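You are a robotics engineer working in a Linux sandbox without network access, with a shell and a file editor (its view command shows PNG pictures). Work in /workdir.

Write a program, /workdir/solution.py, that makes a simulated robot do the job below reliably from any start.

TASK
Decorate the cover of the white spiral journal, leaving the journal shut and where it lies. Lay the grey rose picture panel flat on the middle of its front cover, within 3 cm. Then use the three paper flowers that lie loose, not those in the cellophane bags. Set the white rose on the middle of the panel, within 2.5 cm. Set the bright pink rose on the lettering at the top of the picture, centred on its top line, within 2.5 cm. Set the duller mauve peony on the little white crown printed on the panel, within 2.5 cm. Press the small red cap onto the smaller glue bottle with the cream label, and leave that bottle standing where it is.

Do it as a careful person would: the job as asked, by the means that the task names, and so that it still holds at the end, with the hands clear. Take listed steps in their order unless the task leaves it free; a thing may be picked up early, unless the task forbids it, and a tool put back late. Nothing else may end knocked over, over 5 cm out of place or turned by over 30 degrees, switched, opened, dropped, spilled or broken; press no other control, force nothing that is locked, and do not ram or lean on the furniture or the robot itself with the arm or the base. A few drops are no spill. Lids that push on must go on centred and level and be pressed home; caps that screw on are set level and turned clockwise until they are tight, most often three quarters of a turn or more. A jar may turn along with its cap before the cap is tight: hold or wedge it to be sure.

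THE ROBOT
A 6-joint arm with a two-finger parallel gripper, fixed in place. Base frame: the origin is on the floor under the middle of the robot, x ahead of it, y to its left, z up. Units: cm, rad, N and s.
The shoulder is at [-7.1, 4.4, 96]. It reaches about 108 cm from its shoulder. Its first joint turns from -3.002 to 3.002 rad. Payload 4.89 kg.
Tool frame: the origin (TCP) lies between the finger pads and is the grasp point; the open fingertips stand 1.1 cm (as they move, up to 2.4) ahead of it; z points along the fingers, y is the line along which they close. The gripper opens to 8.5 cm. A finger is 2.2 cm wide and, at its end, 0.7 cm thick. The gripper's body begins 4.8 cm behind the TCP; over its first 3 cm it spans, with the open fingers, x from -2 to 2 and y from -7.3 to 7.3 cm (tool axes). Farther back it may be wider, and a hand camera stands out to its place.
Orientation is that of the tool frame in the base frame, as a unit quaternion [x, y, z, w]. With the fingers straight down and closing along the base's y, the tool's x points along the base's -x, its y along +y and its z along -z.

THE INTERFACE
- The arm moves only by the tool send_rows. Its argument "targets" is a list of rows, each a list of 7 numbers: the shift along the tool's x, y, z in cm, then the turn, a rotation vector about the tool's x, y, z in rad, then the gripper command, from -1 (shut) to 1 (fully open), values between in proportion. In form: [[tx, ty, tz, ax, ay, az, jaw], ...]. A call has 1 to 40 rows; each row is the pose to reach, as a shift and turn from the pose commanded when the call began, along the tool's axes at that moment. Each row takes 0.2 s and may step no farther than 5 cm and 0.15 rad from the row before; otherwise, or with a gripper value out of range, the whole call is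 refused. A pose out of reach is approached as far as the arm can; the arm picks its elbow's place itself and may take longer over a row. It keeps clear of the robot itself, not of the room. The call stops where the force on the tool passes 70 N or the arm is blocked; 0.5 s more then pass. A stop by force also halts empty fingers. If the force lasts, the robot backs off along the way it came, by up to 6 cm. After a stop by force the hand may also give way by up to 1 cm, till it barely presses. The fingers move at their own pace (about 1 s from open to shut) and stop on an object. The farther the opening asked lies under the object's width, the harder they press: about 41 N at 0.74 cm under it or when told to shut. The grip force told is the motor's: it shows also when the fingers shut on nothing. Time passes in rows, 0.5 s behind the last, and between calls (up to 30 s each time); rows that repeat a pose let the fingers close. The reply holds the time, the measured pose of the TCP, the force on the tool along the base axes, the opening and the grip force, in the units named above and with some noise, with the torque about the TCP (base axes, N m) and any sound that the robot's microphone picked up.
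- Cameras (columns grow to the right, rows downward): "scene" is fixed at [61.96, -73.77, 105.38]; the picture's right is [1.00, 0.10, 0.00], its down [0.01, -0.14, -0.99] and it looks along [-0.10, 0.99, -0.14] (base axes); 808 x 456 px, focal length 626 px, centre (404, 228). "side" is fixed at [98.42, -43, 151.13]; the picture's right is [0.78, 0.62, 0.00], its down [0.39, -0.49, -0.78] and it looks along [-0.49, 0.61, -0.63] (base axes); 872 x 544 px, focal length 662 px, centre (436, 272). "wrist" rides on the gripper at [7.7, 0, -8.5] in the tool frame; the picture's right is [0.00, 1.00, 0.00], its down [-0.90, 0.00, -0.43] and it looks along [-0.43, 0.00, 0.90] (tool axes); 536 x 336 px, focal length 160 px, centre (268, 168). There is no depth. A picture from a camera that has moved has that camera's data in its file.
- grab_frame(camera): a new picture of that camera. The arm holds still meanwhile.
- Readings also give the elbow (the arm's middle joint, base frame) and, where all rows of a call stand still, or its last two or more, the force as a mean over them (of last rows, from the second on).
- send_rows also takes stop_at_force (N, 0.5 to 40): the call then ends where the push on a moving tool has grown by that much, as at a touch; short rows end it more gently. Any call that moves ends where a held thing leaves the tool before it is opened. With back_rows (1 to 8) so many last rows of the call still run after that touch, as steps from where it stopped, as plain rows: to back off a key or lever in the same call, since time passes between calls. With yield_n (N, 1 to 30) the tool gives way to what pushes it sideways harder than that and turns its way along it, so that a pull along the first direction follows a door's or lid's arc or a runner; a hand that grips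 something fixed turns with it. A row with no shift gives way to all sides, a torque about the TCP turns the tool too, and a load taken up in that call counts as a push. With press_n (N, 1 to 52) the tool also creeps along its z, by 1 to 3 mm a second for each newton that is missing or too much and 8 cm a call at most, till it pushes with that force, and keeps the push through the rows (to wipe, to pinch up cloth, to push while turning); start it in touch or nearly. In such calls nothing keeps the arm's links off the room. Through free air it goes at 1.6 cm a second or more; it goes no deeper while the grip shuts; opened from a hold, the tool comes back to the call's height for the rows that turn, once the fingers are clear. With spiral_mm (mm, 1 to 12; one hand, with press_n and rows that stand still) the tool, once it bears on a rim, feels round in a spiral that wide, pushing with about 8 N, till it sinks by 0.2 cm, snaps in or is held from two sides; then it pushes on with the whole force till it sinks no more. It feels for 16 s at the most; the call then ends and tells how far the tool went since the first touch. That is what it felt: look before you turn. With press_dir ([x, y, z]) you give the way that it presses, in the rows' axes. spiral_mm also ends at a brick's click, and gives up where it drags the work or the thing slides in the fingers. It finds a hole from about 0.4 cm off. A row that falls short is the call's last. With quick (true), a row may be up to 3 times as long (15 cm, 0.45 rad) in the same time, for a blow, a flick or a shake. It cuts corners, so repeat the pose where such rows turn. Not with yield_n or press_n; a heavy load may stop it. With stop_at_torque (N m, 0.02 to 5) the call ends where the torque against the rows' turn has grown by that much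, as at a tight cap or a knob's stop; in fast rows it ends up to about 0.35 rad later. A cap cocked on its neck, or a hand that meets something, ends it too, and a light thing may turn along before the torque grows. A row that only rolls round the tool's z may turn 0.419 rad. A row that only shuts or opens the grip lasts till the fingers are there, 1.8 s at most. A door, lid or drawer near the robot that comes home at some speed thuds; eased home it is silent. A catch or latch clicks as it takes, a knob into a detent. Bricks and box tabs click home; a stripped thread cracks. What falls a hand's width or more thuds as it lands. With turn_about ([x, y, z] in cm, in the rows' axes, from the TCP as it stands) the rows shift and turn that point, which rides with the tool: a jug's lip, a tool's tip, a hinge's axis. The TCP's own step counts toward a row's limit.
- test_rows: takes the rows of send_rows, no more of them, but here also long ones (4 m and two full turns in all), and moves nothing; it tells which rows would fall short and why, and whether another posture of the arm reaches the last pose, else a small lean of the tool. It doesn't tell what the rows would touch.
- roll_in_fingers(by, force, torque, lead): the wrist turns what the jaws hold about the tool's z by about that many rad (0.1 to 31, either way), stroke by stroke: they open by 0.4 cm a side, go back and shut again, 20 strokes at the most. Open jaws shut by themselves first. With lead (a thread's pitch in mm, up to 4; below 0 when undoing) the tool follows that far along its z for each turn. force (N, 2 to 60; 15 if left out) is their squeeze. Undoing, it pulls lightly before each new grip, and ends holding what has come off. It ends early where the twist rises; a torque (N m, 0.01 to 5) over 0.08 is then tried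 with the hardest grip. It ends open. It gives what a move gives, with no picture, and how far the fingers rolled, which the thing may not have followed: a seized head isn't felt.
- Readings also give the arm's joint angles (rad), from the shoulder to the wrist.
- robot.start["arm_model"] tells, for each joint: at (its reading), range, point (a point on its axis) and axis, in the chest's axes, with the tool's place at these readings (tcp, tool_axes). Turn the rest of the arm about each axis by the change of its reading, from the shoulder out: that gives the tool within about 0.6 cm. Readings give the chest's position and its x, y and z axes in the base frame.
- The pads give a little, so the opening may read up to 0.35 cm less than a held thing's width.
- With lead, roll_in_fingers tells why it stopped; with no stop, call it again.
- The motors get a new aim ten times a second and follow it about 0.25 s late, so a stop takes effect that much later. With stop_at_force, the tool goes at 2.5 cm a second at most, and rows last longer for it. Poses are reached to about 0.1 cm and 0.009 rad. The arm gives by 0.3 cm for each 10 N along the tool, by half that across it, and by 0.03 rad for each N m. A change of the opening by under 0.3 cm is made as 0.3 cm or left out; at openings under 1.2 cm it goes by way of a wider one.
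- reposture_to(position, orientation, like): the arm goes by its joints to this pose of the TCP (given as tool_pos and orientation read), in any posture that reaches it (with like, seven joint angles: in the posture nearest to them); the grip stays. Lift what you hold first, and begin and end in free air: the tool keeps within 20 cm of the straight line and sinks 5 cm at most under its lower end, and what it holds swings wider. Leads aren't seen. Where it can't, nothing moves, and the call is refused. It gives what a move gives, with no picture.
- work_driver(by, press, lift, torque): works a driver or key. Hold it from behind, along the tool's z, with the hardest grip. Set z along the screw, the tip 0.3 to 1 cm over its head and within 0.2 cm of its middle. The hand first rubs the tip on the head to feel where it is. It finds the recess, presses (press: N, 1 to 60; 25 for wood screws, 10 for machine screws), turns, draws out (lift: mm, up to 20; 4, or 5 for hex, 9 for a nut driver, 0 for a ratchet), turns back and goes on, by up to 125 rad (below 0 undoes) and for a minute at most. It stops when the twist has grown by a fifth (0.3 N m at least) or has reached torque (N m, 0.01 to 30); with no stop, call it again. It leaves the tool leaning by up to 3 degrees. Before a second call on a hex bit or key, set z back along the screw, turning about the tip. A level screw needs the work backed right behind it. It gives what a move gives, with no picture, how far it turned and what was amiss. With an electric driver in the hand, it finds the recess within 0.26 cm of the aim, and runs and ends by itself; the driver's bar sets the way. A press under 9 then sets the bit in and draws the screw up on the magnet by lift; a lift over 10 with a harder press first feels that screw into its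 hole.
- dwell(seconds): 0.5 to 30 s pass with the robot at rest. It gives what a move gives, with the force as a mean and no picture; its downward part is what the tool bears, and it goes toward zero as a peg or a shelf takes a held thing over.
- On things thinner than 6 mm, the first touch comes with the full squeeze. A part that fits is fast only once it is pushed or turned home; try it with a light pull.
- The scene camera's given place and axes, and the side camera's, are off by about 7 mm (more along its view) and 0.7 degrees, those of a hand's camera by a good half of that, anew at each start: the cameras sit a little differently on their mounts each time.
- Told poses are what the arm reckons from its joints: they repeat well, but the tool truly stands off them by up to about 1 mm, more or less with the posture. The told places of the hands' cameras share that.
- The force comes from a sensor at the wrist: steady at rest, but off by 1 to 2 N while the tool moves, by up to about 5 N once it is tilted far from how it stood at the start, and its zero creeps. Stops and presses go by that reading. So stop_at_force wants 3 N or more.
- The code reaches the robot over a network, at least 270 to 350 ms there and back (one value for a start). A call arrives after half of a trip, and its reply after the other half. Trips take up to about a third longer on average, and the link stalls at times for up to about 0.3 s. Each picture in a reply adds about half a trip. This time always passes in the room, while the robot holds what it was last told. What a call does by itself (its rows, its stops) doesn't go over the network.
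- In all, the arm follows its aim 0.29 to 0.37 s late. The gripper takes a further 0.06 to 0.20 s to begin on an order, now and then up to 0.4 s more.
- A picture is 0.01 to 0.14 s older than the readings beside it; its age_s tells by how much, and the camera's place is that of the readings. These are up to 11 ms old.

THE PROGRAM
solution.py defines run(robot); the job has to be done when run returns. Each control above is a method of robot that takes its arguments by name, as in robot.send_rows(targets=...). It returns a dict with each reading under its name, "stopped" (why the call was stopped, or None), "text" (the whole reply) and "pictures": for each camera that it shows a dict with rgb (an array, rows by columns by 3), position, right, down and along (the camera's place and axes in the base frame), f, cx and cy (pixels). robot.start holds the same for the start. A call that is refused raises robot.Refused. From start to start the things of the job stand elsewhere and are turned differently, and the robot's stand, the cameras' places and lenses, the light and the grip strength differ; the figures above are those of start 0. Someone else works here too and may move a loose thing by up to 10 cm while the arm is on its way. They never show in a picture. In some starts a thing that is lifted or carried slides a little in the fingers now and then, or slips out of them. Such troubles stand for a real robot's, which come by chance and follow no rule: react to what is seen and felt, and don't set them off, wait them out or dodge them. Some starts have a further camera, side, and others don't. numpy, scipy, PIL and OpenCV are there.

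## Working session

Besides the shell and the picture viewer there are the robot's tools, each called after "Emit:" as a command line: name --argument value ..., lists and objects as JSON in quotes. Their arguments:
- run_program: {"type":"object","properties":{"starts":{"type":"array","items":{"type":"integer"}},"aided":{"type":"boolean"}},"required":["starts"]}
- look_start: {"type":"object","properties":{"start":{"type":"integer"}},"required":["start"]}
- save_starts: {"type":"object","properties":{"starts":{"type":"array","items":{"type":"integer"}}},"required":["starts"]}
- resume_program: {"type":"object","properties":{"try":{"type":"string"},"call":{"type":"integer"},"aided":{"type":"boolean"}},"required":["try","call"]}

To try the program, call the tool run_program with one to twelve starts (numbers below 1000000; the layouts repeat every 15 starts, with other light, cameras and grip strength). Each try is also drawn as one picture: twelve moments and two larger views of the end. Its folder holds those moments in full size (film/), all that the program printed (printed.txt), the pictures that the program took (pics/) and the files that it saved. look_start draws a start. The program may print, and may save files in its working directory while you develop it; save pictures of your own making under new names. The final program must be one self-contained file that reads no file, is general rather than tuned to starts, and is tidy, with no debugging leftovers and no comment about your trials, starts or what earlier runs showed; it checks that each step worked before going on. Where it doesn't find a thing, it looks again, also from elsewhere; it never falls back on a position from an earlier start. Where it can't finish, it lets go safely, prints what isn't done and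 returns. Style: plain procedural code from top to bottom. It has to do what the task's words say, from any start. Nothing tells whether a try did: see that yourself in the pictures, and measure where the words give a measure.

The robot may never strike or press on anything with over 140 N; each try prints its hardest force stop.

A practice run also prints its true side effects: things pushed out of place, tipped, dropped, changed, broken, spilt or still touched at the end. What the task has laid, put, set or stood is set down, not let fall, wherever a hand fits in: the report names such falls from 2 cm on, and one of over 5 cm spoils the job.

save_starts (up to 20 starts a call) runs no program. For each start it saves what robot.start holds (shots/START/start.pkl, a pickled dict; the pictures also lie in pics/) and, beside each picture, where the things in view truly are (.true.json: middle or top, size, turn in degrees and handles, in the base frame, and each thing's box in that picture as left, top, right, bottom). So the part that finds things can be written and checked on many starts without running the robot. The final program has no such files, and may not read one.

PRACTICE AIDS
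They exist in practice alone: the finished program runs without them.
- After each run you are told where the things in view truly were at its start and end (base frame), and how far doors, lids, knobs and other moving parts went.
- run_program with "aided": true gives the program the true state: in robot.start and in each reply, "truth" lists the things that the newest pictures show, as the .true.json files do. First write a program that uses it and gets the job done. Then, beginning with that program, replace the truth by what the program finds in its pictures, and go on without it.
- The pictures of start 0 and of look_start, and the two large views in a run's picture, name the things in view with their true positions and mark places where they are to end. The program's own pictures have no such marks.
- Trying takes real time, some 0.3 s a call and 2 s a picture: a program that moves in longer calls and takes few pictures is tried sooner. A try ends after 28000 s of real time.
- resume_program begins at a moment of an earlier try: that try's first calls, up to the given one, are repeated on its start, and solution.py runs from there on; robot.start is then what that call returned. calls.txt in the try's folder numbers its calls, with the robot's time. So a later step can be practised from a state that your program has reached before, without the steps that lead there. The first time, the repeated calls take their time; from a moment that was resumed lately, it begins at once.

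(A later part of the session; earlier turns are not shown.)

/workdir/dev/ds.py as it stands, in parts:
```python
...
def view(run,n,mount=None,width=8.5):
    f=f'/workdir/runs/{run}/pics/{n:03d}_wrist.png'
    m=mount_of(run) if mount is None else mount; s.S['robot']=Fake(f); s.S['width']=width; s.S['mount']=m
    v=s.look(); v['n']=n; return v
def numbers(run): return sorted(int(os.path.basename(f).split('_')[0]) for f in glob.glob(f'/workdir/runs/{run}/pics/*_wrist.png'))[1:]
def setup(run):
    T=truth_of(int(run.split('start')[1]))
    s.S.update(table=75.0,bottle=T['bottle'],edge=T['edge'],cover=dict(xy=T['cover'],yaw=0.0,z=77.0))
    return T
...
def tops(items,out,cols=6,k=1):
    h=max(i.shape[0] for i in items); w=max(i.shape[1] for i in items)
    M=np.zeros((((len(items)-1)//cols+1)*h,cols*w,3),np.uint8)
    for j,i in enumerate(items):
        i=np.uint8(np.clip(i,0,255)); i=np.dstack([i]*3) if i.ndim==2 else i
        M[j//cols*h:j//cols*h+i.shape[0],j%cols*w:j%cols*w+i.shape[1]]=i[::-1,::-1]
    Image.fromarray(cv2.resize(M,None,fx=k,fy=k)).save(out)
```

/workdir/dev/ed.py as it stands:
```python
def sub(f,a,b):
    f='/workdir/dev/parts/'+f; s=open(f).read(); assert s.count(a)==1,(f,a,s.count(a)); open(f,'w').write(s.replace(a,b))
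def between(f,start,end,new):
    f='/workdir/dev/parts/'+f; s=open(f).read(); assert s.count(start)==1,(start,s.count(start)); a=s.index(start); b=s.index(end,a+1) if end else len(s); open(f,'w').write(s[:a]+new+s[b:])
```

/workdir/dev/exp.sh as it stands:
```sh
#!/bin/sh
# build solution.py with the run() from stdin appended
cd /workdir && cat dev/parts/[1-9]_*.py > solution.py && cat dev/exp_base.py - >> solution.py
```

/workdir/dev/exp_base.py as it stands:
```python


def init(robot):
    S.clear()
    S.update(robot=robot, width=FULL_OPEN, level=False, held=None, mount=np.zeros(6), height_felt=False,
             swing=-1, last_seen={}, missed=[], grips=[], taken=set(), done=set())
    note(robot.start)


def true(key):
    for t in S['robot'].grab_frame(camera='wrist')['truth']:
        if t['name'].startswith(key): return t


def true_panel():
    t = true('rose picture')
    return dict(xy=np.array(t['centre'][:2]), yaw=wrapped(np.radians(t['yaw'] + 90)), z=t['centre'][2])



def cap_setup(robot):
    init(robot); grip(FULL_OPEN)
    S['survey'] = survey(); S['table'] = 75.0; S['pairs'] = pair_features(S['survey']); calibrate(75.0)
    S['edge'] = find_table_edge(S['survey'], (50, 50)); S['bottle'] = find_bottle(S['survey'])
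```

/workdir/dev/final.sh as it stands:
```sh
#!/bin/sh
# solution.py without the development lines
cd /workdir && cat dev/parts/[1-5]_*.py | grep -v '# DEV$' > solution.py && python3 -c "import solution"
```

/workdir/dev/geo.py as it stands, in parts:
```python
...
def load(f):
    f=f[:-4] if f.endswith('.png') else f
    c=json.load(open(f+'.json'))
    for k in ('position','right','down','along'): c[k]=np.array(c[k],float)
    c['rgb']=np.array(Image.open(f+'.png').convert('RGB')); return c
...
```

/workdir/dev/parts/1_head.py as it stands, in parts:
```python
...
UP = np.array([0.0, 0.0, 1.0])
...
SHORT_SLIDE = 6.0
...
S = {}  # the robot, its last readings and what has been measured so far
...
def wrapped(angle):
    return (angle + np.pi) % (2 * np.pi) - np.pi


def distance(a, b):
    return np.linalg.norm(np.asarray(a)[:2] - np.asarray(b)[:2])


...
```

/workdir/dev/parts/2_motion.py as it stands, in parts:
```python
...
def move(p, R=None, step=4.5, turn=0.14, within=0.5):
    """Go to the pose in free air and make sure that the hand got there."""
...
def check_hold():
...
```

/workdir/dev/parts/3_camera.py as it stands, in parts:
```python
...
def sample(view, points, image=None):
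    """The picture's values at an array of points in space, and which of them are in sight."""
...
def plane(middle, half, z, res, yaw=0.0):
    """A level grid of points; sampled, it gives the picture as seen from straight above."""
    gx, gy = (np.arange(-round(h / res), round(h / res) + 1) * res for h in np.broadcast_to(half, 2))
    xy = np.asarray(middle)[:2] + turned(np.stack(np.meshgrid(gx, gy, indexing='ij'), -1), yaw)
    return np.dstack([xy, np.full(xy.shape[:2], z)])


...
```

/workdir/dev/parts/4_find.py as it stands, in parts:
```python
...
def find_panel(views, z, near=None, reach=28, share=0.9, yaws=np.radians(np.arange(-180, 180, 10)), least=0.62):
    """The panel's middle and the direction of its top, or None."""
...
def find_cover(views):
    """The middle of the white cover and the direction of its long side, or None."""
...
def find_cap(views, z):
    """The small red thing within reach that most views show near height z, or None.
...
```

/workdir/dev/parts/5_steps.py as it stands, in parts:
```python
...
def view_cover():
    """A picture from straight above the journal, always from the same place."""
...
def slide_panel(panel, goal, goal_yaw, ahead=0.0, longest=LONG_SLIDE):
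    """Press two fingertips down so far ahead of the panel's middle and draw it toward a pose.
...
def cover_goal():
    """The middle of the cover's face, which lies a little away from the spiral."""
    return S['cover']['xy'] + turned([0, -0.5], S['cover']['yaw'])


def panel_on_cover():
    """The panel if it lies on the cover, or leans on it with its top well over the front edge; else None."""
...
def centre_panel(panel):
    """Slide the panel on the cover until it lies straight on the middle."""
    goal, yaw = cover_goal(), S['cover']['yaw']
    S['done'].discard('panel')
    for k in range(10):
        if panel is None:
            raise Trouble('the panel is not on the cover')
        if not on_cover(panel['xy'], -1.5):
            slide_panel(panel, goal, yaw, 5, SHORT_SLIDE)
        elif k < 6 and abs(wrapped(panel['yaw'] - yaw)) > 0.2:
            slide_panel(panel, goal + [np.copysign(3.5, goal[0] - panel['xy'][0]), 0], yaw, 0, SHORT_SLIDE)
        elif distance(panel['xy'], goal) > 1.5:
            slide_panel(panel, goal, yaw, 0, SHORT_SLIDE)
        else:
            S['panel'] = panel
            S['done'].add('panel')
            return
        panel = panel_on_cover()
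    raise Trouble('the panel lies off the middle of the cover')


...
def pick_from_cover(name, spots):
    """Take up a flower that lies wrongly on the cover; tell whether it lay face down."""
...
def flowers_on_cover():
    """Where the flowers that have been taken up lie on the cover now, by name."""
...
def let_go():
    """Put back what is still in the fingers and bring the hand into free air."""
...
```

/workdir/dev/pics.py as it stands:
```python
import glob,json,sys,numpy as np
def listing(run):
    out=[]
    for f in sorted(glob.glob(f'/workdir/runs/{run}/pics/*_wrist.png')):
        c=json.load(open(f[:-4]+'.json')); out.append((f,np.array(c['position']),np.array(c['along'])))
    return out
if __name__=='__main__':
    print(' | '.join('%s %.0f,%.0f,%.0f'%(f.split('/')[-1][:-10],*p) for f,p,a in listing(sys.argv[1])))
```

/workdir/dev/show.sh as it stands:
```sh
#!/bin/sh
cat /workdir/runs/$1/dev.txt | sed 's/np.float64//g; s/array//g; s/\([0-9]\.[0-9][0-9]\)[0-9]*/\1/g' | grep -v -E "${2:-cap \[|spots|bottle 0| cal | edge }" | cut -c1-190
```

View /tmp/a.png

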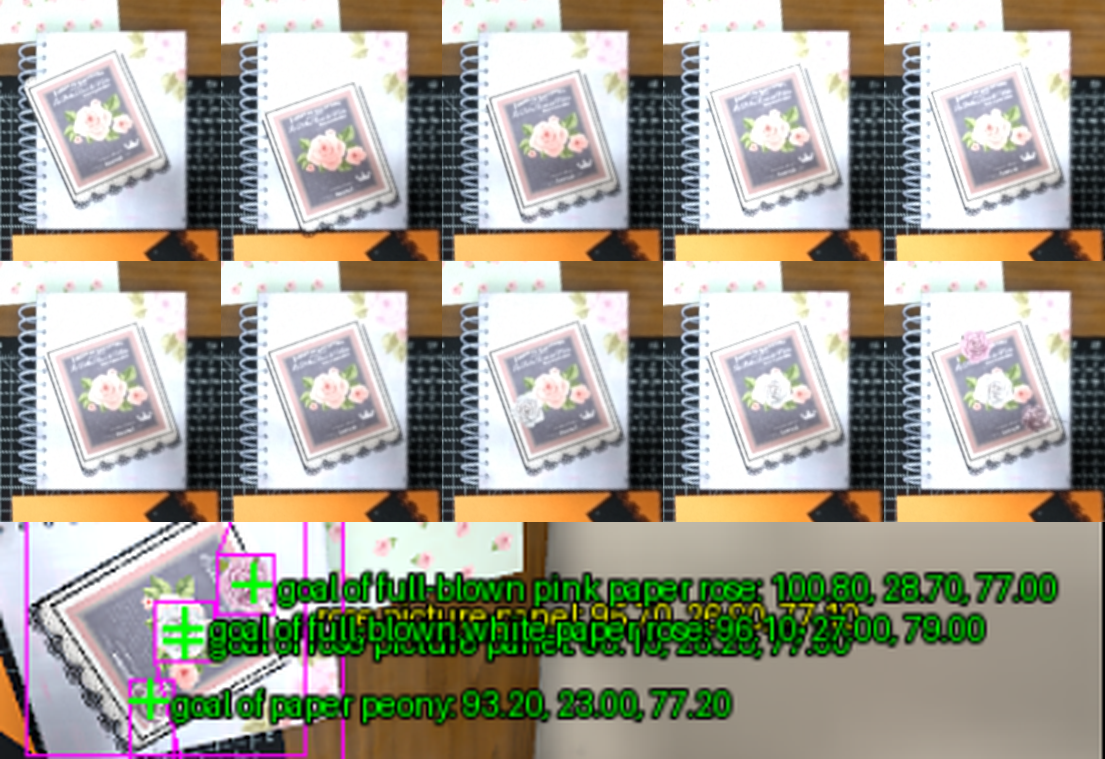

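```bash
cd /workdir/dev; grep grab_frame ../runs/078_start2024/calls.txt | sed -n '13,16p'; python3 -c "
import numpy as np; print(np.load('mounts/078_start2024.npy').round(5).tolist())" > /tmp/m.txt; cat > exp_slide.py <<E
def run(robot):
    init(robot); S.update(table=75.0, edge=28.0, bottle=np.array([40.9, 17.5]), height_felt=True, mount=np.array($(cat /tmp/m.txt)),
        cover=dict(xy=np.array([96.0, 27.05]), yaw=0.0, z=77.0))
    centre_panel(panel_on_cover())
E
sh exp.sh < exp_slide.py
```

```text
80 164.8 s grab_frame
95 195.3 s grab_frame
110 227.2 s grab_frame
126 259.9 s grab_frame
```

Emit:
resume_program --try "078_start2024" --call 95 --aided true

```text
start 2024: the program ran to its end; ended at 399 s after 115 calls; force stops 0; side effects: none; picture: runs/079_start2024/film.png
truly, at the start (base frame, cm): rose picture panel middle [38.9, 59.9, 75.1], turned -90.0 degrees; front of the white journal top [96.0, 26.2, 77.0], turned -90.0 degrees; full-blown white paper rose middle [82.9, 42.5, 76.0], turned -90.0 degrees; full-blown pink paper rose middle [83.7, 45.8, 76.0], turned -90.0 degrees; back of the picture panel, along its top edge top [44.3, 59.9, 75.0], turned 90.0 degrees; paper peony middle [67.1, 44.8, 76.0], turned -90.0 degrees; lower right corner of the picture panel top [35.3, 57.1, 75.1], turned -90.0 degrees; paper glue bottle middle [40.9, 17.5, 80.6], turned 85.0 degrees; red nozzle cap middle [49.0, 0.0, 76.4], turned -90.0 degrees; card sheet middle [70.9, 26.1, 75.2], its own corners [[56.7, 36.8, 75.2], [57.2, 14.8, 75.2], [85.2, 15.4, 75.2], [84.6, 37.4, 75.2]], 100% lying open
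truly, at the end (base frame, cm): rose picture panel middle [95.8, 26.8, 77.1], turned -70.0 degrees; front of the white journal top [96.2, 26.2, 77.0], turned -90.0 degrees; full-blown white paper rose middle [82.9, 42.5, 76.0], turned -90.0 degrees; full-blown pink paper rose middle [83.8, 45.8, 76.0], turned -90.0 degrees; back of the picture panel, along its top edge top [100.9, 28.7, 77.0], turned 110.0 degrees; paper peony middle [67.1, 44.8, 76.0], turned -90.0 degrees; lower right corner of the picture panel top [93.4, 23.0, 77.2], turned -70.0 degrees; paper glue bottle middle [40.9, 17.5, 80.6], turned 85.0 degrees; white journal cover middle [96.2, 27.0, 76.9], turned to -0.0 degrees (shut 0.0, open 180.0); second chipboard page of the white journal middle [96.2, 27.2, 76.5], turned to -0.0 degrees (shut 0.0, open 180.0); third chipboard page of the white journal middle [96.2, 27.2, 76.3], turned to -0.0 degrees (shut 0.0, open 180.0); fourth chipboard page of the white journal middle [96.2, 27.2, 76.2], turned to -0.0 degrees (shut 0.0, open 180.0); fifth chipboard page of the white journal middle [96.2, 27.2, 76.0], turned to -0.0 degrees (shut 0.0, open 180.0); sixth chipboard page of the white journal middle [96.2, 27.2, 75.8], turned to -0.0 degrees (shut 0.0, open 180.0); seventh chipboard page of the white journal middle [96.2, 27.2, 75.7], turned to -0.0 degrees (shut 0.0, open 180.0); eighth chipboard page of the white journal middle [96.2, 27.2, 75.5], turned to -0.0 degrees (shut 0.0, open 180.0)
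truly, parts that move: white journal cover turns from 0 (shut) to 180 (open) degrees: -0 at the start, -0 to -0 on the way, -0 at the end; second chipboard page of the white journal turns from 0 (shut) to 180 (open) degrees: -0 at the start, -0 to -0 on the way, -0 at the end; third chipboard page of the white journal turns from 0 (shut) to 180 (open) degrees: -0 at the start, -0 to -0 on the way, -0 at the end; fourth chipboard page of the white journal turns from 0 (shut) to 180 (open) degrees: -0 at the start, -0 to -0 on the way, -0 at the end; fifth chipboard page of the white journal turns from 0 (shut) to 180 (open) degrees: -0 at the start, -0 to -0 on the way, -0 at the end; sixth chipboard page of the white journal turns from 0 (shut) to 180 (open) degrees: -0 at the start, -0 to -0 on the way, -0 at the end; seventh chipboard page of the white journal turns from 0 (shut) to 180 (open) degrees: -0 at the start, -0 to -0 on the way, -0 at the end; eighth chipboard page of the white journal turns from 0 (shut) to 180 (open) degrees: -0 at the start, -0 to -0 on the way, -0 at the end
```

```bash
cd /workdir/dev; sh show.sh 079_start2024 | sed 's/TRUE \[70.*//' | cut -c1-170
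```

```text
  200  panel 0.81 [93.43 27.15] 20.0
  214  touch [92.9  26.98 79.71] expected [92.84 26.98 79.72] TRUE [93.5, 27.2, 77.2] yaw -71.0 tilt 1 foot 77.0
  222  slid [99.4 26.6] -0.42 [98.84 26.61 79.6 ] [-1.9, -0.5, 2.8] None TRUE [95.0, 27.1, 77.1] yaw -73.0 tilt 0 foot 77.0 None
  234  panel 0.84 [94.98 27.02] 17.3
  247  touch [94.44 26.84 79.59] expected [94.38 26.85 79.69] TRUE [95.0, 27.1, 77.1] yaw -73.0 tilt 0 foot 77.0
  254  slid [99.5 26.6] -0.32 [98.85 26.59 79.56] [-2.3, -0.7, 3.4] None TRUE [95.4, 27.0, 77.1] yaw -73.0 tilt 0 foot 77.0 None
  268  panel 0.84 [95.38 27.  ] 18.0
  281  touch [94.76 26.81 79.57] expected [94.78 26.82 79.68] TRUE [95.4, 27.0, 77.1] yaw -72.0 tilt 0 foot 77.0
  288  slid [99.5 26.6] -0.29 [98.85 26.56 79.55] [-2.2, -0.2, 3.6] None TRUE [95.5, 27.0, 77.1] yaw -72.0 tilt 0 foot 77.0 None
  300  panel 0.83 [95.49 26.95] 18.7
  314  touch [94.85 26.77 79.56] expected [94.89 26.78 79.68] TRUE [95.5, 27.0, 77.1] yaw -72.0 tilt 0 foot 77.0
  320  slid [99.5 26.6] -0.28 [98.86 26.56 79.56] [-1.9, -0.5, 3.6] None TRUE [95.6, 26.9, 77.1] yaw -71.0 tilt 0 foot 77.0 None
  332  panel 0.84 [95.58 26.91] 19.3
  346  touch [95.08 26.72 79.54] expected [94.98 26.73 79.67] TRUE [95.6, 26.9, 77.1] yaw -71.0 tilt 0 foot 77.0
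  352  slid [99.5 26.6] -0.28 [98.88 26.52 79.53] [-2.6, -0.4, 3.8] None TRUE [95.7, 26.9, 77.1] yaw -71.0 tilt 0 foot 77.0 None
  364  panel 0.83 [95.64 26.88] 19.7
  378  touch [95.04 26.68 79.58] expected [95.04 26.7  79.67] TRUE [95.7, 26.9, 77.1] yaw -71.0 tilt 0 foot 77.0
  385  slid [99.5 26.6] -0.27 [98.83 26.49 79.54] [-3.0, -1.0, 4.9] None TRUE [95.8, 26.8, 77.1] yaw -70.0 tilt 0 foot 77.0 None
  398  panel 0.84 [95.75 26.81] 20.5
```

```bash
cd /workdir/dev; cat > exp_slide.py <<E
def run(robot):
    init(robot); S.update(table=75.0, edge=28.0, bottle=np.array([40.9, 17.5]), height_felt=True, mount=np.array($(cat /tmp/m.txt)),
        cover=dict(xy=np.array([96.0, 27.05]), yaw=0.0, z=77.0))
    goal = cover_goal()
    for dx in (0, -3.5, 0, -3.5, 0):
        slide_panel(panel_on_cover(), goal + [dx, 0], 0, 0, SHORT_SLIDE)
E
sh exp.sh < exp_slide.py
```

```text
(no output)
```

Emit:
resume_program --try "078_start2024" --call 95 --aided true

```text
start 2024: the program ran to its end; ended at 344 s after 89 calls; force stops 0; side effects: none; picture: runs/080_start2024/film.png
truly, at the start (base frame, cm): rose picture panel middle [38.9, 59.9, 75.1], turned -90.0 degrees; front of the white journal top [96.0, 26.2, 77.0], turned -90.0 degrees; full-blown white paper rose middle [82.9, 42.5, 76.0], turned -90.0 degrees; full-blown pink paper rose middle [83.7, 45.8, 76.0], turned -90.0 degrees; back of the picture panel, along its top edge top [44.3, 59.9, 75.0], turned 90.0 degrees; paper peony middle [67.1, 44.8, 76.0], turned -90.0 degrees; lower right corner of the picture panel top [35.3, 57.1, 75.1], turned -90.0 degrees; paper glue bottle middle [40.9, 17.5, 80.6], turned 85.0 degrees; red nozzle cap middle [49.0, 0.0, 76.4], turned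 -90.0 degrees; card sheet middle [70.9, 26.1, 75.2], its own corners [[56.7, 36.8, 75.2], [57.2, 14.8, 75.2], [85.2, 15.4, 75.2], [84.6, 37.4, 75.2]], 100% lying open
truly, at the end (base frame, cm): rose picture panel middle [95.1, 27.0, 77.1], turned -76.0 degrees; front of the white journal top [96.0, 26.2, 77.0], turned -90.0 degrees; full-blown white paper rose middle [82.9, 42.5, 76.0], turned -90.0 degrees; full-blown pink paper rose middle [83.8, 45.8, 76.0], turned -90.0 degrees; back of the picture panel, along its top edge top [100.3, 28.3, 77.0], turned 104.0 degrees; paper peony middle [67.1, 44.8, 76.0], turned -90.0 degrees; lower right corner of the picture panel top [92.3, 23.4, 77.2], turned -76.0 degrees; paper glue bottle middle [40.9, 17.5, 80.6], turned 85.0 degrees; white journal cover middle [96.0, 27.0, 76.9], turned to -0.0 degrees (shut 0.0, open 180.0); first chipboard page of the white journal middle [96.0, 27.2, 76.7], turned to -0.0 degrees (shut 0.0, open 180.0); second chipboard page of the white journal middle [96.0, 27.2, 76.5], turned to -0.0 degrees (shut 0.0, open 180.0); third chipboard page of the white journal middle [96.0, 27.2, 76.3], turned to -0.0 degrees (shut 0.0, open 180.0); fourth chipboard page of the white journal middle [96.0, 27.2, 76.2], turned to -0.0 degrees (shut 0.0, open 180.0); fifth chipboard page of the white journal middle [96.0, 27.2, 76.0], turned to -0.0 degrees (shut 0.0, open 180.0); sixth chipboard page of the white journal middle [96.0, 27.2, 75.8], turned to -0.0 degrees (shut 0.0, open 180.0); seventh chipboard page of the white journal middle [96.0, 27.2, 75.7], turned to -0.0 degrees (shut 0.0, open 180.0)
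truly, parts that move: white journal cover turns from 0 (shut) to 180 (open) degrees: -0 at the start, -0 to -0 on the way, -0 at the end; second chipboard page of the white journal turns from 0 (shut) to 180 (open) degrees: -0 at the start, -0 to -0 on the way, -0 at the end; third chipboard page of the white journal turns from 0 (shut) to 180 (open) degrees: -0 at the start, -0 to -0 on the way, -0 at the end; fourth chipboard page of the white journal turns from 0 (shut) to 180 (open) degrees: -0 at the start, -0 to -0 on the way, -0 at the end; fifth chipboard page of the white journal turns from 0 (shut) to 180 (open) degrees: -0 at the start, -0 to -0 on the way, -0 at the end; sixth chipboard page of the white journal turns from 0 (shut) to 180 (open) degrees: -0 at the start, -0 to -0 on the way, -0 at the end; seventh chipboard page of the white journal turns from 0 (shut) to 180 (open) degrees: -0 at the start, -0 to -0 on the way, -0 at the end; eighth chipboard page of the white journal turns from 0 (shut) to 180 (open) degrees: -0 at the start, -0 to -0 on the way, -0 at the end
```

```bash
cd /workdir/dev; sh show.sh 080_start2024 | sed 's/TRUE \[70.*//' | grep slid | cut -c1-170
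```

```text
  218  slid [96.  26.6] -0.19 [95.8  26.53 79.39] [-1.4, 0.9, 2.5] None TRUE [95.3, 26.9, 77.1] yaw -74.0 tilt 0 foot 77.0 None
  248  slid [92.5 26.6] -0.2 [92.34 26.53 79.36] [2.0, -0.1, 4.4] None TRUE [93.4, 26.9, 77.1] yaw -74.0 tilt 0 foot 77.0 None
  279  slid [96.  26.6] -0.19 [95.7  26.53 79.4 ] [-1.9, -0.1, 3.0] None TRUE [95.2, 27.0, 77.1] yaw -75.0 tilt 0 foot 77.0 None
  311  slid [92.5 26.6] -0.19 [92.32 26.58 79.36] [2.0, -0.4, 2.9] None TRUE [93.3, 27.0, 77.1] yaw -75.0 tilt 0 foot 77.0 None
  341  slid [96.  26.6] -0.19 [95.75 26.57 79.38] [-1.9, 0.0, 2.2] None TRUE [95.1, 27.0, 77.1] yaw -76.0 tilt 0 foot 77.0 None
```

```bash
cd /workdir/dev; python3 - <<'E'
from ed import *
sub('5_steps.py','''        elif k < 6 and abs(wrapped(panel['yaw'] - yaw)) > 0.2:
            slide_panel(panel, goal + [np.copysign(3.5, goal[0] - panel['xy'][0]), 0], yaw, 0, SHORT_SLIDE)
        elif distance(panel['xy'], goal) > 1.5:
''','''        elif k in (0, 2) and abs(wrapped(panel['yaw'] - yaw)) > 0.25 and S['taken'] == {'panel'}:
            slide_panel(panel, goal - [3.5, 0], yaw, 0, SHORT_SLIDE)  # a detour gives it room to turn
        elif distance(panel['xy'], goal) > 1.3 + 0.1 * k:
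''')
sub('5_steps.py','"""Slide the panel on the cover until it lies straight on the middle."""','"""Slide the panel on the cover until it lies on the middle, straightening it on the way."""')
E
sed -n '/^def slide_panel/,/^def panel_from_above/p' parts/5_steps.py | head -14
```

```text
def slide_panel(panel, goal, goal_yaw, ahead=0.0, longest=LONG_SLIDE):
    """Press two fingertips down so far ahead of the panel's middle and draw it toward a pose.

    It turns only while it slides. Tells where it should be now.
    """
    length = min(distance(panel['xy'], goal), longest)
    goal = panel['xy'] + length * unit(direction(panel['xy'], goal))
    turn = np.clip(wrapped(goal_yaw - panel['yaw']) / 0.7, -0.07 * length, 0.07 * length)
    spot = panel['xy'] + [ahead, 0]
    heading = (outward(spot) if distance(spot, ARM_AXIS) > 85 else 0) - turn / 2
    R = hand_at(at_height(np.maximum(spot, goal), panel['z']), heading)
    touch = at_height(spot - 2.3 * R[:2, 2], panel['z'] + finger_drop(R, 4))
    grip(4)
    travel(touch + 7 * UP, heading)
```

```bash
cd /workdir/dev; sh final.sh; awk 'length>120' ../solution.py; grep -c DEV ../solution.py
```

```text
0
```

Emit:
run_program --starts '[2026,2027,2028,2029,2030]'

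```text
start 2026: the program ran to its end; ended at 926 s after 534 calls; force stops 0; side effects: none; picture: runs/081_start2026/film.png
truly, at the start (base frame, cm): rose picture panel middle [48.9, 52.2, 75.1], turned -90.0 degrees; front of the white journal top [96.0, 21.2, 77.0], turned -90.0 degrees; full-blown white paper rose middle [82.9, 37.5, 76.0], turned -90.0 degrees; full-blown pink paper rose middle [83.7, 40.8, 76.0], turned -90.0 degrees; back of the picture panel, along its top edge top [54.3, 52.2, 75.0], turned 90.0 degrees; paper peony middle [70.7, 38.3, 76.0], turned -90.0 degrees; lower right corner of the picture panel top [45.3, 49.4, 75.1], turned -90.0 degrees; paper glue bottle middle [41.4, 13.4, 80.6], turned -144.0 degrees; card sheet middle [70.9, 21.1, 75.2], its own corners [[56.6, 31.8, 75.2], [57.2, 9.8, 75.2], [85.2, 10.5, 75.2], [84.6, 32.5, 75.2]], 100% lying open; red nozzle cap middle [49.0, -5.0, 76.4], turned -90.0 degrees; ivory paper rosebud middle [70.6, -2.6, 75.7], turned -12.0 degrees; craft mat middle [79.2, 15.9, 75.1], turned -90.0 degrees; small pale pink paper rose middle [72.8, -2.2, 75.9], turned -120.0 degrees; small pale pink paper rose middle [74.6, -1.2, 76.4], turned 119.0 degrees; lace border strip middle [80.2, 13.0, 75.3], its own corners [[82.9, 18.4, 75.3], [74.4, 11.7, 75.3], [77.5, 7.7, 75.3], [86.0, 14.4, 75.3]], 100% lying open; small pale pink paper rose middle [71.6, -5.1, 75.9], turned 89.0 degrees
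truly, at the end (base frame, cm): rose picture panel middle [96.2, 21.4, 77.1], turned -90.0 degrees; front of the white journal top [96.0, 21.2, 77.0], turned -90.0 degrees; full-blown white paper rose middle [96.8, 21.3, 78.0], turned -153.0 degrees; full-blown pink paper rose middle [101.2, 21.6, 78.0], turned -168.0 degrees; back of the picture panel, along its top edge top [101.6, 21.4, 77.0], turned 90.0 degrees; paper peony middle [93.1, 16.9, 78.0], turned -84.0 degrees; lower right corner of the picture panel top [92.6, 18.6, 77.2], turned -90.0 degrees; paper glue bottle middle [41.4, 13.3, 80.6], turned -144.0 degrees; white journal cover middle [96.0, 22.0, 76.9], turned to -0.0 degrees (shut 0.0, open 180.0); first chipboard page of the white journal middle [96.0, 22.2, 76.7], turned to -0.0 degrees (shut 0.0, open 180.0); second chipboard page of the white journal middle [96.0, 22.2, 76.5], turned to -0.0 degrees (shut 0.0, open 180.0); third chipboard page of the white journal middle [96.0, 22.2, 76.3], turned to -0.0 degrees (shut 0.0, open 180.0); fourth chipboard page of the white journal middle [96.0, 22.2, 76.2], turned to -0.0 degrees (shut 0.0, open 180.0); fifth chipboard page of the white journal middle [96.0, 22.2, 76.0], turned to -0.0 degrees (shut 0.0, open 180.0); sixth chipboard page of the white journal middle [96.0, 22.2, 75.8], turned to -0.0 degrees (shut 0.0, open 180.0); seventh chipboard page of the white journal middle [96.0, 22.2, 75.7], turned to -0.0 degrees (shut 0.0, open 180.0)
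truly, parts that move: white journal cover turns from 0 (shut) to 180 (open) degrees: -0 at the start, -0 to -0 on the way, -0 at the end; first chipboard page of the white journal turns from 0 (shut) to 180 (open) degrees: -0 at the start, -0 to -0 on the way, -0 at the end; second chipboard page of the white journal turns from 0 (shut) to 180 (open) degrees: -0 at the start, -0 to -0 on the way, -0 at the end; third chipboard page of the white journal turns from 0 (shut) to 180 (open) degrees: -0 at the start, -0 to -0 on the way, -0 at the end; fourth chipboard page of the white journal turns from 0 (shut) to 180 (open) degrees: -0 at the start, -0 to -0 on the way, -0 at the end; fifth chipboard page of the white journal turns from 0 (shut) to 180 (open) degrees: -0 at the start, -0 to -0 on the way, -0 at the end; sixth chipboard page of the white journal turns from 0 (shut) to 180 (open) degrees: -0 at the start, -0 to -0 on the way, -0 at the end; seventh chipboard page of the white journal turns from 0 (shut) to 180 (open) degrees: -0 at the start, -0 to -0 on the way, -0 at the end
Trouble: the panel is not in the fingers
Trouble: the panel is not in the fingers
Trouble: the white rose is not in the fingers
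Trouble: the mauve peony is not in the fingers
All done.

start 2027: the program ran to its end; ended at 527 s after 305 calls; force stops 0; side effects: none; picture: runs/081_start2027/film.png
truly, at the start (base frame, cm): rose picture panel middle [28.0, 51.2, 75.1], turned -90.0 degrees; front of the white journal top [91.0, 21.2, 77.0], turned -90.0 degrees; full-blown white paper rose middle [77.9, 37.5, 76.0], turned -90.0 degrees; full-blown pink paper rose middle [78.7, 40.8, 76.0], turned -90.0 degrees; back of the picture panel, along its top edge top [33.4, 51.2, 75.0], turned 90.0 degrees; paper peony middle [54.1, 40.5, 76.0], turned -90.0 degrees; lower right corner of the picture panel top [24.4, 48.4, 75.1], turned -90.0 degrees; paper glue bottle middle [30.9, -14.9, 80.6], turned -172.0 degrees; ivory paper rosebud middle [65.6, -2.6, 75.7], turned -12.0 degrees; small pale pink paper rose middle [66.6, -5.1, 75.9], turned 89.0 degrees; small pale pink paper rose middle [67.8, -2.2, 75.9], turned -120.0 degrees; red nozzle cap middle [44.0, -5.0, 76.4], turned -90.0 degrees; small pale pink paper rose middle [69.6, -1.2, 76.4], turned 119.0 degrees; pale pink paper rosebud middle [68.9, -4.2, 75.8], turned 155.0 degrees; small ivory paper rose middle [71.3, -0.4, 75.8], turned 30.0 degrees; medium pale pink paper rose middle [71.0, -3.4, 76.0], turned -117.0 degrees
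truly, at the end (base frame, cm): rose picture panel middle [90.9, 21.4, 77.1], turned -91.0 degrees; front of the white journal top [91.0, 21.2, 77.0], turned -90.0 degrees; full-blown white paper rose middle [91.4, 21.3, 78.0], turned -98.0 degrees; full-blown pink paper rose middle [96.1, 21.3, 78.0], turned 171.0 degrees; back of the picture panel, along its top edge top [96.3, 21.4, 77.0], turned 89.0 degrees; paper peony middle [85.7, 18.5, 78.0], turned -165.0 degrees; lower right corner of the picture panel top [87.3, 18.7, 77.2], turned -91.0 degrees; paper glue bottle middle [30.9, -14.9, 80.6], turned -172.0 degrees; white journal cover middle [91.0, 22.0, 76.9], turned to -0.0 degrees (shut 0.0, open 180.0); first chipboard page of the white journal middle [91.0, 22.2, 76.7], turned to -0.0 degrees (shut 0.0, open 180.0); second chipboard page of the white journal middle [91.0, 22.2, 76.5], turned to -0.0 degrees (shut 0.0, open 180.0); third chipboard page of the white journal middle [91.0, 22.2, 76.3], turned to -0.0 degrees (shut 0.0, open 180.0); fourth chipboard page of the white journal middle [91.0, 22.2, 76.2], turned to -0.0 degrees (shut 0.0, open 180.0); fifth chipboard page of the white journal middle [91.0, 22.2, 76.0], turned to -0.0 degrees (shut 0.0, open 180.0); sixth chipboard page of the white journal middle [91.0, 22.2, 75.8], turned to -0.0 degrees (shut 0.0, open 180.0); seventh chipboard page of the white journal middle [91.0, 22.2, 75.7], turned to -0.0 degrees (shut 0.0, open 180.0)
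truly, parts that move: white journal cover turns from 0 (shut) to 180 (open) degrees: -0 at the start, -0 to -0 on the way, -0 at the end; first chipboard page of the white journal turns from 0 (shut) to 180 (open) degrees: -0 at the start, -0 to -0 on the way, -0 at the end; second chipboard page of the white journal turns from 0 (shut) to 180 (open) degrees: -0 at the start, -0 to -0 on the way, -0 at the end; third chipboard page of the white journal turns from 0 (shut) to 180 (open) degrees: -0 at the start, -0 to -0 on the way, -0 at the end; fourth chipboard page of the white journal turns from 0 (shut) to 180 (open) degrees: -0 at the start, -0 to -0 on the way, -0 at the end; fifth chipboard page of the white journal turns from 0 (shut) to 180 (open) degrees: -0 at the start, -0 to -0 on the way, -0 at the end; sixth chipboard page of the white journal turns from 0 (shut) to 180 (open) degrees: -0 at the start, -0 to -0 on the way, -0 at the end; seventh chipboard page of the white journal turns from 0 (shut) to 180 (open) degrees: -0 at the start, -0 to -0 on the way, -0 at the end
Trouble: the pink rose is not in the fingers
All done.

start 2028: the program ran to its end; ended at 437 s after 253 calls; force stops 0; side effects: none; picture: runs/081_start2028/film.png
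truly, at the start (base frame, cm): rose picture panel middle [44.3, 57.8, 75.1], turned -90.0 degrees; front of the white journal top [96.0, 26.2, 77.0], turned -90.0 degrees; full-blown white paper rose middle [82.9, 42.5, 76.0], turned -90.0 degrees; full-blown pink paper rose middle [83.7, 45.8, 76.0], turned -90.0 degrees; back of the picture panel, along its top edge top [49.7, 57.8, 75.0], turned 90.0 degrees; paper peony middle [68.7, 44.0, 76.0], turned -90.0 degrees; lower right corner of the picture panel top [40.7, 55.0, 75.1], turned -90.0 degrees; paper glue bottle middle [33.7, 17.9, 80.6], turned -131.0 degrees; red nozzle cap middle [49.0, 0.0, 76.4], turned -90.0 degrees; card sheet middle [70.9, 26.1, 75.2], its own corners [[56.6, 36.8, 75.2], [57.2, 14.8, 75.2], [85.2, 15.5, 75.2], [84.6, 37.5, 75.2]], 100% lying open
truly, at the end (base frame, cm): rose picture panel middle [95.8, 26.3, 77.1], turned -90.0 degrees; front of the white journal top [96.0, 26.2, 77.0], turned -90.0 degrees; full-blown white paper rose middle [96.2, 26.3, 78.0], turned -122.0 degrees; full-blown pink paper rose middle [100.9, 26.7, 78.0], turned -161.0 degrees; back of the picture panel, along its top edge top [101.1, 26.3, 77.0], turned 90.0 degrees; paper peony middle [92.3, 21.8, 78.0], turned -90.0 degrees; lower right corner of the picture panel top [92.1, 23.5, 77.2], turned -90.0 degrees; paper glue bottle middle [33.7, 17.9, 80.6], turned -131.0 degrees; white journal cover middle [96.0, 27.0, 76.9], turned to -0.0 degrees (shut 0.0, open 180.0); first chipboard page of the white journal middle [96.0, 27.2, 76.7], turned to -0.0 degrees (shut 0.0, open 180.0); second chipboard page of the white journal middle [96.0, 27.3, 76.5], turned to -0.0 degrees (shut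 0.0, open 180.0); third chipboard page of the white journal middle [96.0, 27.2, 76.3], turned to -0.0 degrees (shut 0.0, open 180.0); fourth chipboard page of the white journal middle [96.0, 27.2, 76.2], turned to -0.0 degrees (shut 0.0, open 180.0); fifth chipboard page of the white journal middle [96.0, 27.3, 76.0], turned to -0.0 degrees (shut 0.0, open 180.0); sixth chipboard page of the white journal middle [96.0, 27.2, 75.8], turned to -0.0 degrees (shut 0.0, open 180.0); seventh chipboard page of the white journal middle [96.0, 27.2, 75.7], turned to -0.0 degrees (shut 0.0, open 180.0)
truly, parts that move: white journal cover turns from 0 (shut) to 180 (open) degrees: -0 at the start, -0 to -0 on the way, -0 at the end; first chipboard page of the white journal turns from 0 (shut) to 180 (open) degrees: -0 at the start, -0 to -0 on the way, -0 at the end; second chipboard page of the white journal turns from 0 (shut) to 180 (open) degrees: -0 at the start, -0 to -0 on the way, -0 at the end; third chipboard page of the white journal turns from 0 (shut) to 180 (open) degrees: -0 at the start, -0 to -0 on the way, -0 at the end; fourth chipboard page of the white journal turns from 0 (shut) to 180 (open) degrees: -0 at the start, -0 to -0 on the way, -0 at the end; fifth chipboard page of the white journal turns from 0 (shut) to 180 (open) degrees: -0 at the start, -0 to -0 on the way, -0 at the end; sixth chipboard page of the white journal turns from 0 (shut) to 180 (open) degrees: -0 at the start, -0 to -0 on the way, -0 at the end; seventh chipboard page of the white journal turns from 0 (shut) to 180 (open) degrees: -0 at the start, -0 to -0 on the way, -0 at the end
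All done.

start 2029: the program ran to its end; ended at 878 s after 542 calls; force stops 0; side effects: none; picture: runs/081_start2029/film.png
truly, at the start (base frame, cm): rose picture panel middle [44.6, 53.1, 75.1], turned -90.0 degrees; front of the white journal top [96.0, 21.2, 77.0], turned -90.0 degrees; full-blown white paper rose middle [82.9, 37.5, 76.0], turned -90.0 degrees; full-blown pink paper rose middle [83.7, 40.8, 76.0], turned -90.0 degrees; back of the picture panel, along its top edge top [50.0, 53.1, 75.0], turned 90.0 degrees; paper peony middle [72.9, 37.6, 76.0], turned -90.0 degrees; lower right corner of the picture panel top [41.0, 50.3, 75.1], turned -90.0 degrees; paper glue bottle middle [52.8, 13.9, 80.6], turned 124.0 degrees; red nozzle cap middle [49.0, -5.0, 76.4], turned -90.0 degrees; ivory paper rosebud middle [70.6, -2.6, 75.7], turned -12.0 degrees; small pale pink paper rose middle [71.6, -5.1, 75.9], turned 89.0 degrees; small pale pink paper rose middle [72.8, -2.2, 75.9], turned -120.0 degrees; tacky glue bottle middle [72.0, -28.0, 81.5], turned 85.0 degrees; pale pink paper rosebud middle [73.9, -4.2, 75.8], turned 155.0 degrees; small pale pink paper rose middle [75.0, -6.2, 75.9], turned 96.0 degrees; small pale pink paper rose middle [74.6, -1.2, 76.4], turned 119.0 degrees
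truly, at the end (base frame, cm): rose picture panel middle [96.5, 21.4, 77.1], turned -89.0 degrees; front of the white journal top [96.0, 21.2, 77.0], turned -90.0 degrees; full-blown white paper rose middle [97.0, 21.5, 78.0], turned -154.0 degrees; full-blown pink paper rose middle [101.6, 21.8, 78.0], turned -64.0 degrees; back of the picture panel, along its top edge top [101.9, 21.5, 77.0], turned 91.0 degrees; paper peony middle [94.5, 17.6, 78.0], turned -46.0 degrees; lower right corner of the picture panel top [92.9, 18.5, 77.2], turned -89.0 degrees; paper glue bottle middle [52.8, 14.2, 80.6], turned 125.0 degrees; white journal cover middle [96.0, 22.0, 76.9], turned to -0.0 degrees (shut 0.0, open 180.0); first chipboard page of the white journal middle [96.0, 22.2, 76.7], turned to -0.0 degrees (shut 0.0, open 180.0); second chipboard page of the white journal middle [96.0, 22.2, 76.5], turned to -0.0 degrees (shut 0.0, open 180.0); third chipboard page of the white journal middle [96.0, 22.2, 76.3], turned to -0.0 degrees (shut 0.0, open 180.0); fourth chipboard page of the white journal middle [96.0, 22.2, 76.2], turned to -0.0 degrees (shut 0.0, open 180.0); fifth chipboard page of the white journal middle [96.0, 22.2, 76.0], turned to -0.0 degrees (shut 0.0, open 180.0); sixth chipboard page of the white journal middle [96.0, 22.2, 75.8], turned to -0.0 degrees (shut 0.0, open 180.0); seventh chipboard page of the white journal middle [96.0, 22.2, 75.7], turned to -0.0 degrees (shut 0.0, open 180.0)
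truly, parts that move: white journal cover turns from 0 (shut) to 180 (open) degrees: -0 at the start, -0 to -0 on the way, -0 at the end; first chipboard page of the white journal turns from 0 (shut) to 180 (open) degrees: -0 at the start, -0 to -0 on the way, -0 at the end; second chipboard page of the white journal turns from 0 (shut) to 180 (open) degrees: -0 at the start, -0 to -0 on the way, -0 at the end; third chipboard page of the white journal turns from 0 (shut) to 180 (open) degrees: -0 at the start, -0 to -0 on the way, -0 at the end; fourth chipboard page of the white journal turns from 0 (shut) to 180 (open) degrees: -0 at the start, -0 to -0 on the way, -0 at the end; fifth chipboard page of the white journal turns from 0 (shut) to 180 (open) degrees: -0 at the start, -0 to -0 on the way, -0 at the end; sixth chipboard page of the white journal turns from 0 (shut) to 180 (open) degrees: -0 at the start, -0 to -0 on the way, -0 at the end; seventh chipboard page of the white journal turns from 0 (shut) to 180 (open) degrees: -0 at the start, -0 to -0 on the way, -0 at the end
Trouble: the white rose is not in the fingers
Trouble: the pink rose is not in the fingers
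Trouble: the pink rose is not in the fingers
Trouble: the pink rose is not in the fingers
Trouble: the pink rose is not in the fingers
Trouble: the mauve peony is no longer where it was seen
All done.

start 2030: the program ran to its end; ended at 484 s after 266 calls; force stops 0; side effects: none; picture: runs/081_start2030/film.png
truly, at the start (base frame, cm): rose picture panel middle [37.9, 53.4, 75.1], turned -90.0 degrees; front of the white journal top [91.0, 21.2, 77.0], turned -90.0 degrees; full-blown white paper rose middle [77.9, 37.5, 76.0], turned -90.0 degrees; full-blown pink paper rose middle [78.7, 40.8, 76.0], turned -90.0 degrees; back of the picture panel, along its top edge top [43.3, 53.4, 75.0], turned 90.0 degrees; paper peony middle [62.3, 39.9, 76.0], turned -90.0 degrees; lower right corner of the picture panel top [34.3, 50.6, 75.1], turned -90.0 degrees; paper glue bottle middle [47.9, 2.6, 80.6], turned 63.0 degrees
truly, at the end (base frame, cm): rose picture panel middle [90.9, 21.4, 77.1], turned -89.0 degrees; front of the white journal top [91.0, 21.2, 77.0], turned -90.0 degrees; full-blown white paper rose middle [91.5, 21.3, 78.0], turned -94.0 degrees; full-blown pink paper rose middle [96.0, 21.7, 78.0], turned -168.0 degrees; back of the picture panel, along its top edge top [96.3, 21.5, 77.0], turned 91.0 degrees; paper peony middle [87.1, 17.0, 78.0], turned -101.0 degrees; lower right corner of the picture panel top [87.3, 18.6, 77.2], turned -89.0 degrees; paper glue bottle middle [48.0, 2.6, 80.6], turned 63.0 degrees; white journal cover middle [91.0, 22.0, 76.9], turned to -0.0 degrees (shut 0.0, open 180.0); first chipboard page of the white journal middle [91.0, 22.2, 76.7], turned to -0.0 degrees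 (shut 0.0, open 180.0); second chipboard page of the white journal middle [91.0, 22.2, 76.5], turned to -0.0 degrees (shut 0.0, open 180.0); third chipboard page of the white journal middle [91.0, 22.2, 76.3], turned to -0.0 degrees (shut 0.0, open 180.0); fourth chipboard page of the white journal middle [91.0, 22.2, 76.2], turned to -0.0 degrees (shut 0.0, open 180.0); fifth chipboard page of the white journal middle [91.0, 22.2, 76.0], turned to -0.0 degrees (shut 0.0, open 180.0); sixth chipboard page of the white journal middle [91.0, 22.2, 75.8], turned to -0.0 degrees (shut 0.0, open 180.0); seventh chipboard page of the white journal middle [91.0, 22.2, 75.7], turned to -0.0 degrees (shut 0.0, open 180.0)
truly, parts that move: white journal cover turns from 0 (shut) to 180 (open) degrees: -0 at the start, -0 to -0 on the way, -0 at the end; first chipboard page of the white journal turns from 0 (shut) to 180 (open) degrees: -0 at the start, -0 to -0 on the way, -0 at the end; second chipboard page of the white journal turns from 0 (shut) to 180 (open) degrees: -0 at the start, -0 to -0 on the way, -0 at the end; third chipboard page of the white journal turns from 0 (shut) to 180 (open) degrees: -0 at the start, -0 to -0 on the way, -0 at the end; fourth chipboard page of the white journal turns from 0 (shut) to 180 (open) degrees: -0 at the start, -0 to -0 on the way, -0 at the end; fifth chipboard page of the white journal turns from 0 (shut) to 180 (open) degrees: -0 at the start, -0 to -0 on the way, -0 at the end; sixth chipboard page of the white journal turns from 0 (shut) to 180 (open) degrees: -0 at the start, -0 to -0 on the way, -0 at the end; seventh chipboard page of the white journal turns from 0 (shut) to 180 (open) degrees: -0 at the start, -0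 to -0 on the way, -0 at the end
Trouble: the mauve peony is no longer where it was seen
All done.
```

```bash
cd /workdir/dev; python3 pics.py 081_start2029; cat > capcheck.py <<'E'
from ds import *
import pics
ims=[]
for run in sorted(r for r in os.listdir('/workdir/runs') if r[:3] in sys.argv[1:]):
    T=setup(run); ns=numbers(run); vs=[view(run,n) for n in ns[-3:-1]]
    cap=s.find_cap(vs,75+s.CAPPED_HEIGHT-1.8); print(run,cap and (cap['xy'].round(2),round(float(cap['z']),2)))
    f=sorted(glob.glob(f'/workdir/runs/{run}/film/*.png'))[-1]; c=json.load(open(f'/workdir/runs/{run}/pics/000_scene.json'))
    im=Image.open(f).convert('RGB'); k=im.width/(2*c['cx'])
    d=np.array([*cap['xy'],83])-c['position']; u=(c['cx']+c['f']*(d@c['right'])/(d@c['along']))*k; v=(c['cy']+c['f']*(d@c['down'])/(d@c['along']))*k
    h=c['f']*k*9/(d@c['along'])
    ims.append(np.array(im.crop((int(u-h/2),int(v-h),int(u+h/2),int(v+h))).resize((120,240),Image.LANCZOS))[::-1,::-1])
tops(ims,'/tmp/a.png',11)
E
python3 capcheck.py 078 081
```

```text
000 37,-9,116 | 006 30,-0,119 | 009 49,12,116 | 011 47,13,114 | 014 35,48,117 | 017 55,35,112 | 021 68,44,109 | 023 72,36,105 | 026 73,18,104 | 033 95,24,102 | 037 43,53,103 | 044 40,53,86 | 051 29,53,103 | 058 27,53,86 | 065 29,53,103 | 115 96,24,102 | 119 96,24,102 | 125 80,36,99 | 129 78,32,89 | 131 78,32,86 | 181 96,24,102 | 184 82,32,108 | 186 85,22,108 | 191 82,32,98 | 194 84,26,89 | 196 84,26,86 | 222 96,24,102 | 227 96,24,102 | 232 80,39,98 | 235 83,33,89 | 238 83,33,86 | 286 96,24,102 | 341 96,24,102 | 397 96,24,102 | 453 96,24,102 | 485 96,24,102 | 490 96,24,102 | 495 70,38,99 | 498 76,33,89 | 505 96,24,102 | 509 65,42,108 | 511 71,32,109 | 515 64,41,99 | 518 61,48,89 | 520 61,48,86 | 546 96,24,102 | 550 49,21,102 | 553 53,7,102 | 555 46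,12,102 | 559 47,-12,99 | 562 41,-4,99 | 565 41,-4,90 | 568 41,-4,86 | 577 45,12,99 | 585 54,6,107 | 587 45,12,107 | 594 96,24,102
078_start2020 (array([37.64, -7.92]), 85.16)
078_start2021 (array([40.3 ,  7.06]), 84.93)
078_start2022 (array([36.9, 24.2]), 84.81)
078_start2023 (array([45.09,  8.97]), 84.91)
078_start2024 (array([40.78, 17.42]), 85.28)
078_start2025 (array([35.01, 12.92]), 85.15)
081_start2026 (array([41.33, 13.38]), 85.15)
081_start2027 (array([ 30.92, -14.83]), 85.11)
081_start2028 (array([33.73, 17.89]), 85.16)
081_start2029 (array([52.76, 14.17]), 84.95)
081_start2030 (array([48.02,  2.53]), 84.81)
```

View /tmp/a.png

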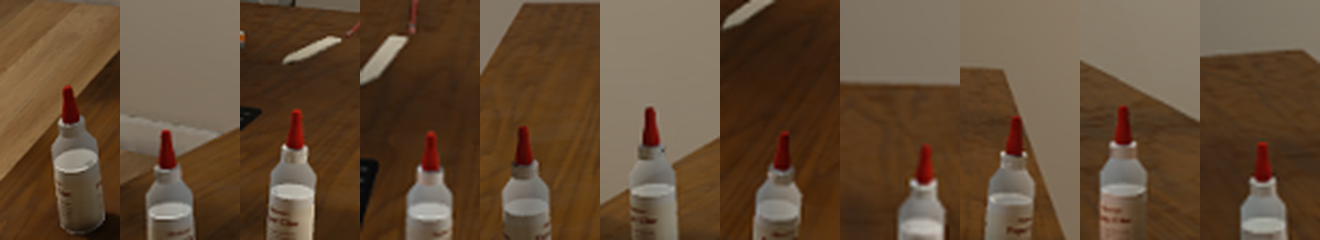

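```bash
cd /workdir/dev; cat > t15.py <<'E'
from ds import *
run='081_start2029'; T=setup(run); ims=[]
for n in (227,286,341,397,453,485):
    v=view(run,n)
    ims.append(s.sample(v,s.plane(T['cover'],(12,10),77.8,0.1))[0])
tops(ims,'/tmp/a.png',6)
E
python3 t15.py; grep -n grab_frame ../runs/081_start2029/calls.txt | sed -n '30,37p' | tr '\n' ' '
```

```text
202:202 352.0 s grab_frame 247:247 418.0 s grab_frame 299:299 495.8 s grab_frame 352:352 573.1 s grab_frame 406:406 655.3 s grab_frame 437:437 703.3 s grab_frame 441:441 708.0 s grab_frame 446:446 718.5 s grab_frame 
```

View /tmp/a.png

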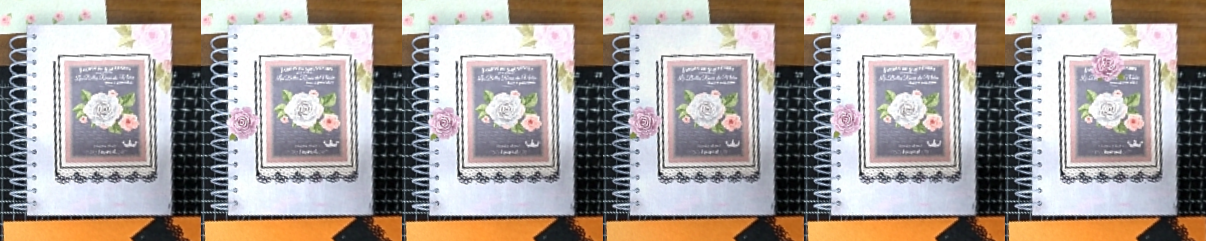

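```bash
cd /workdir/dev; cat > t16.py <<'E'
from ds import *
run='081_start2029'; T=setup(run)
s.S['cover']=s.find_cover([view(run,33)]); b=view(run,115); P=s.find_panel([b],77.1,T['cover'],9,0.6)
s.S.update(bare_panel=(b,P),panel=P,taken={'panel','white rose','pink rose'},done={'panel'})
s.view_cover=lambda: view(run,286)
sp=s.flowers_on_cover()
open('exp_repick.py','w').write(f'''array=np.array
def run(robot):
    init(robot); S.update(table=75.0, edge=28.0, bottle=np.array([52.8, 13.9]), height_felt=True, mount=np.array({s.S['mount'].tolist()}),
        cover={s.S['cover']!r}, panel={P!r})
    S['cover_view'] = view_cover()
    for k in range(4):
        try:
            pick_from_cover('pink rose', {sp!r}); dev('heading', np.degrees(S['grips'][-1][1]))
            move(S['p'] + 2.3 * UP, step=2); check_hold(); let_go()
        except Trouble as t:
            dev('TROUBLE', t); let_go()
''')
print(sp)
E
python3 t16.py; sh exp.sh < exp_repick.py
```

```text
{'white rose': array([96.77751596, 21.57053695]), 'pink rose': array([95.71610242, 27.85631318])}
```

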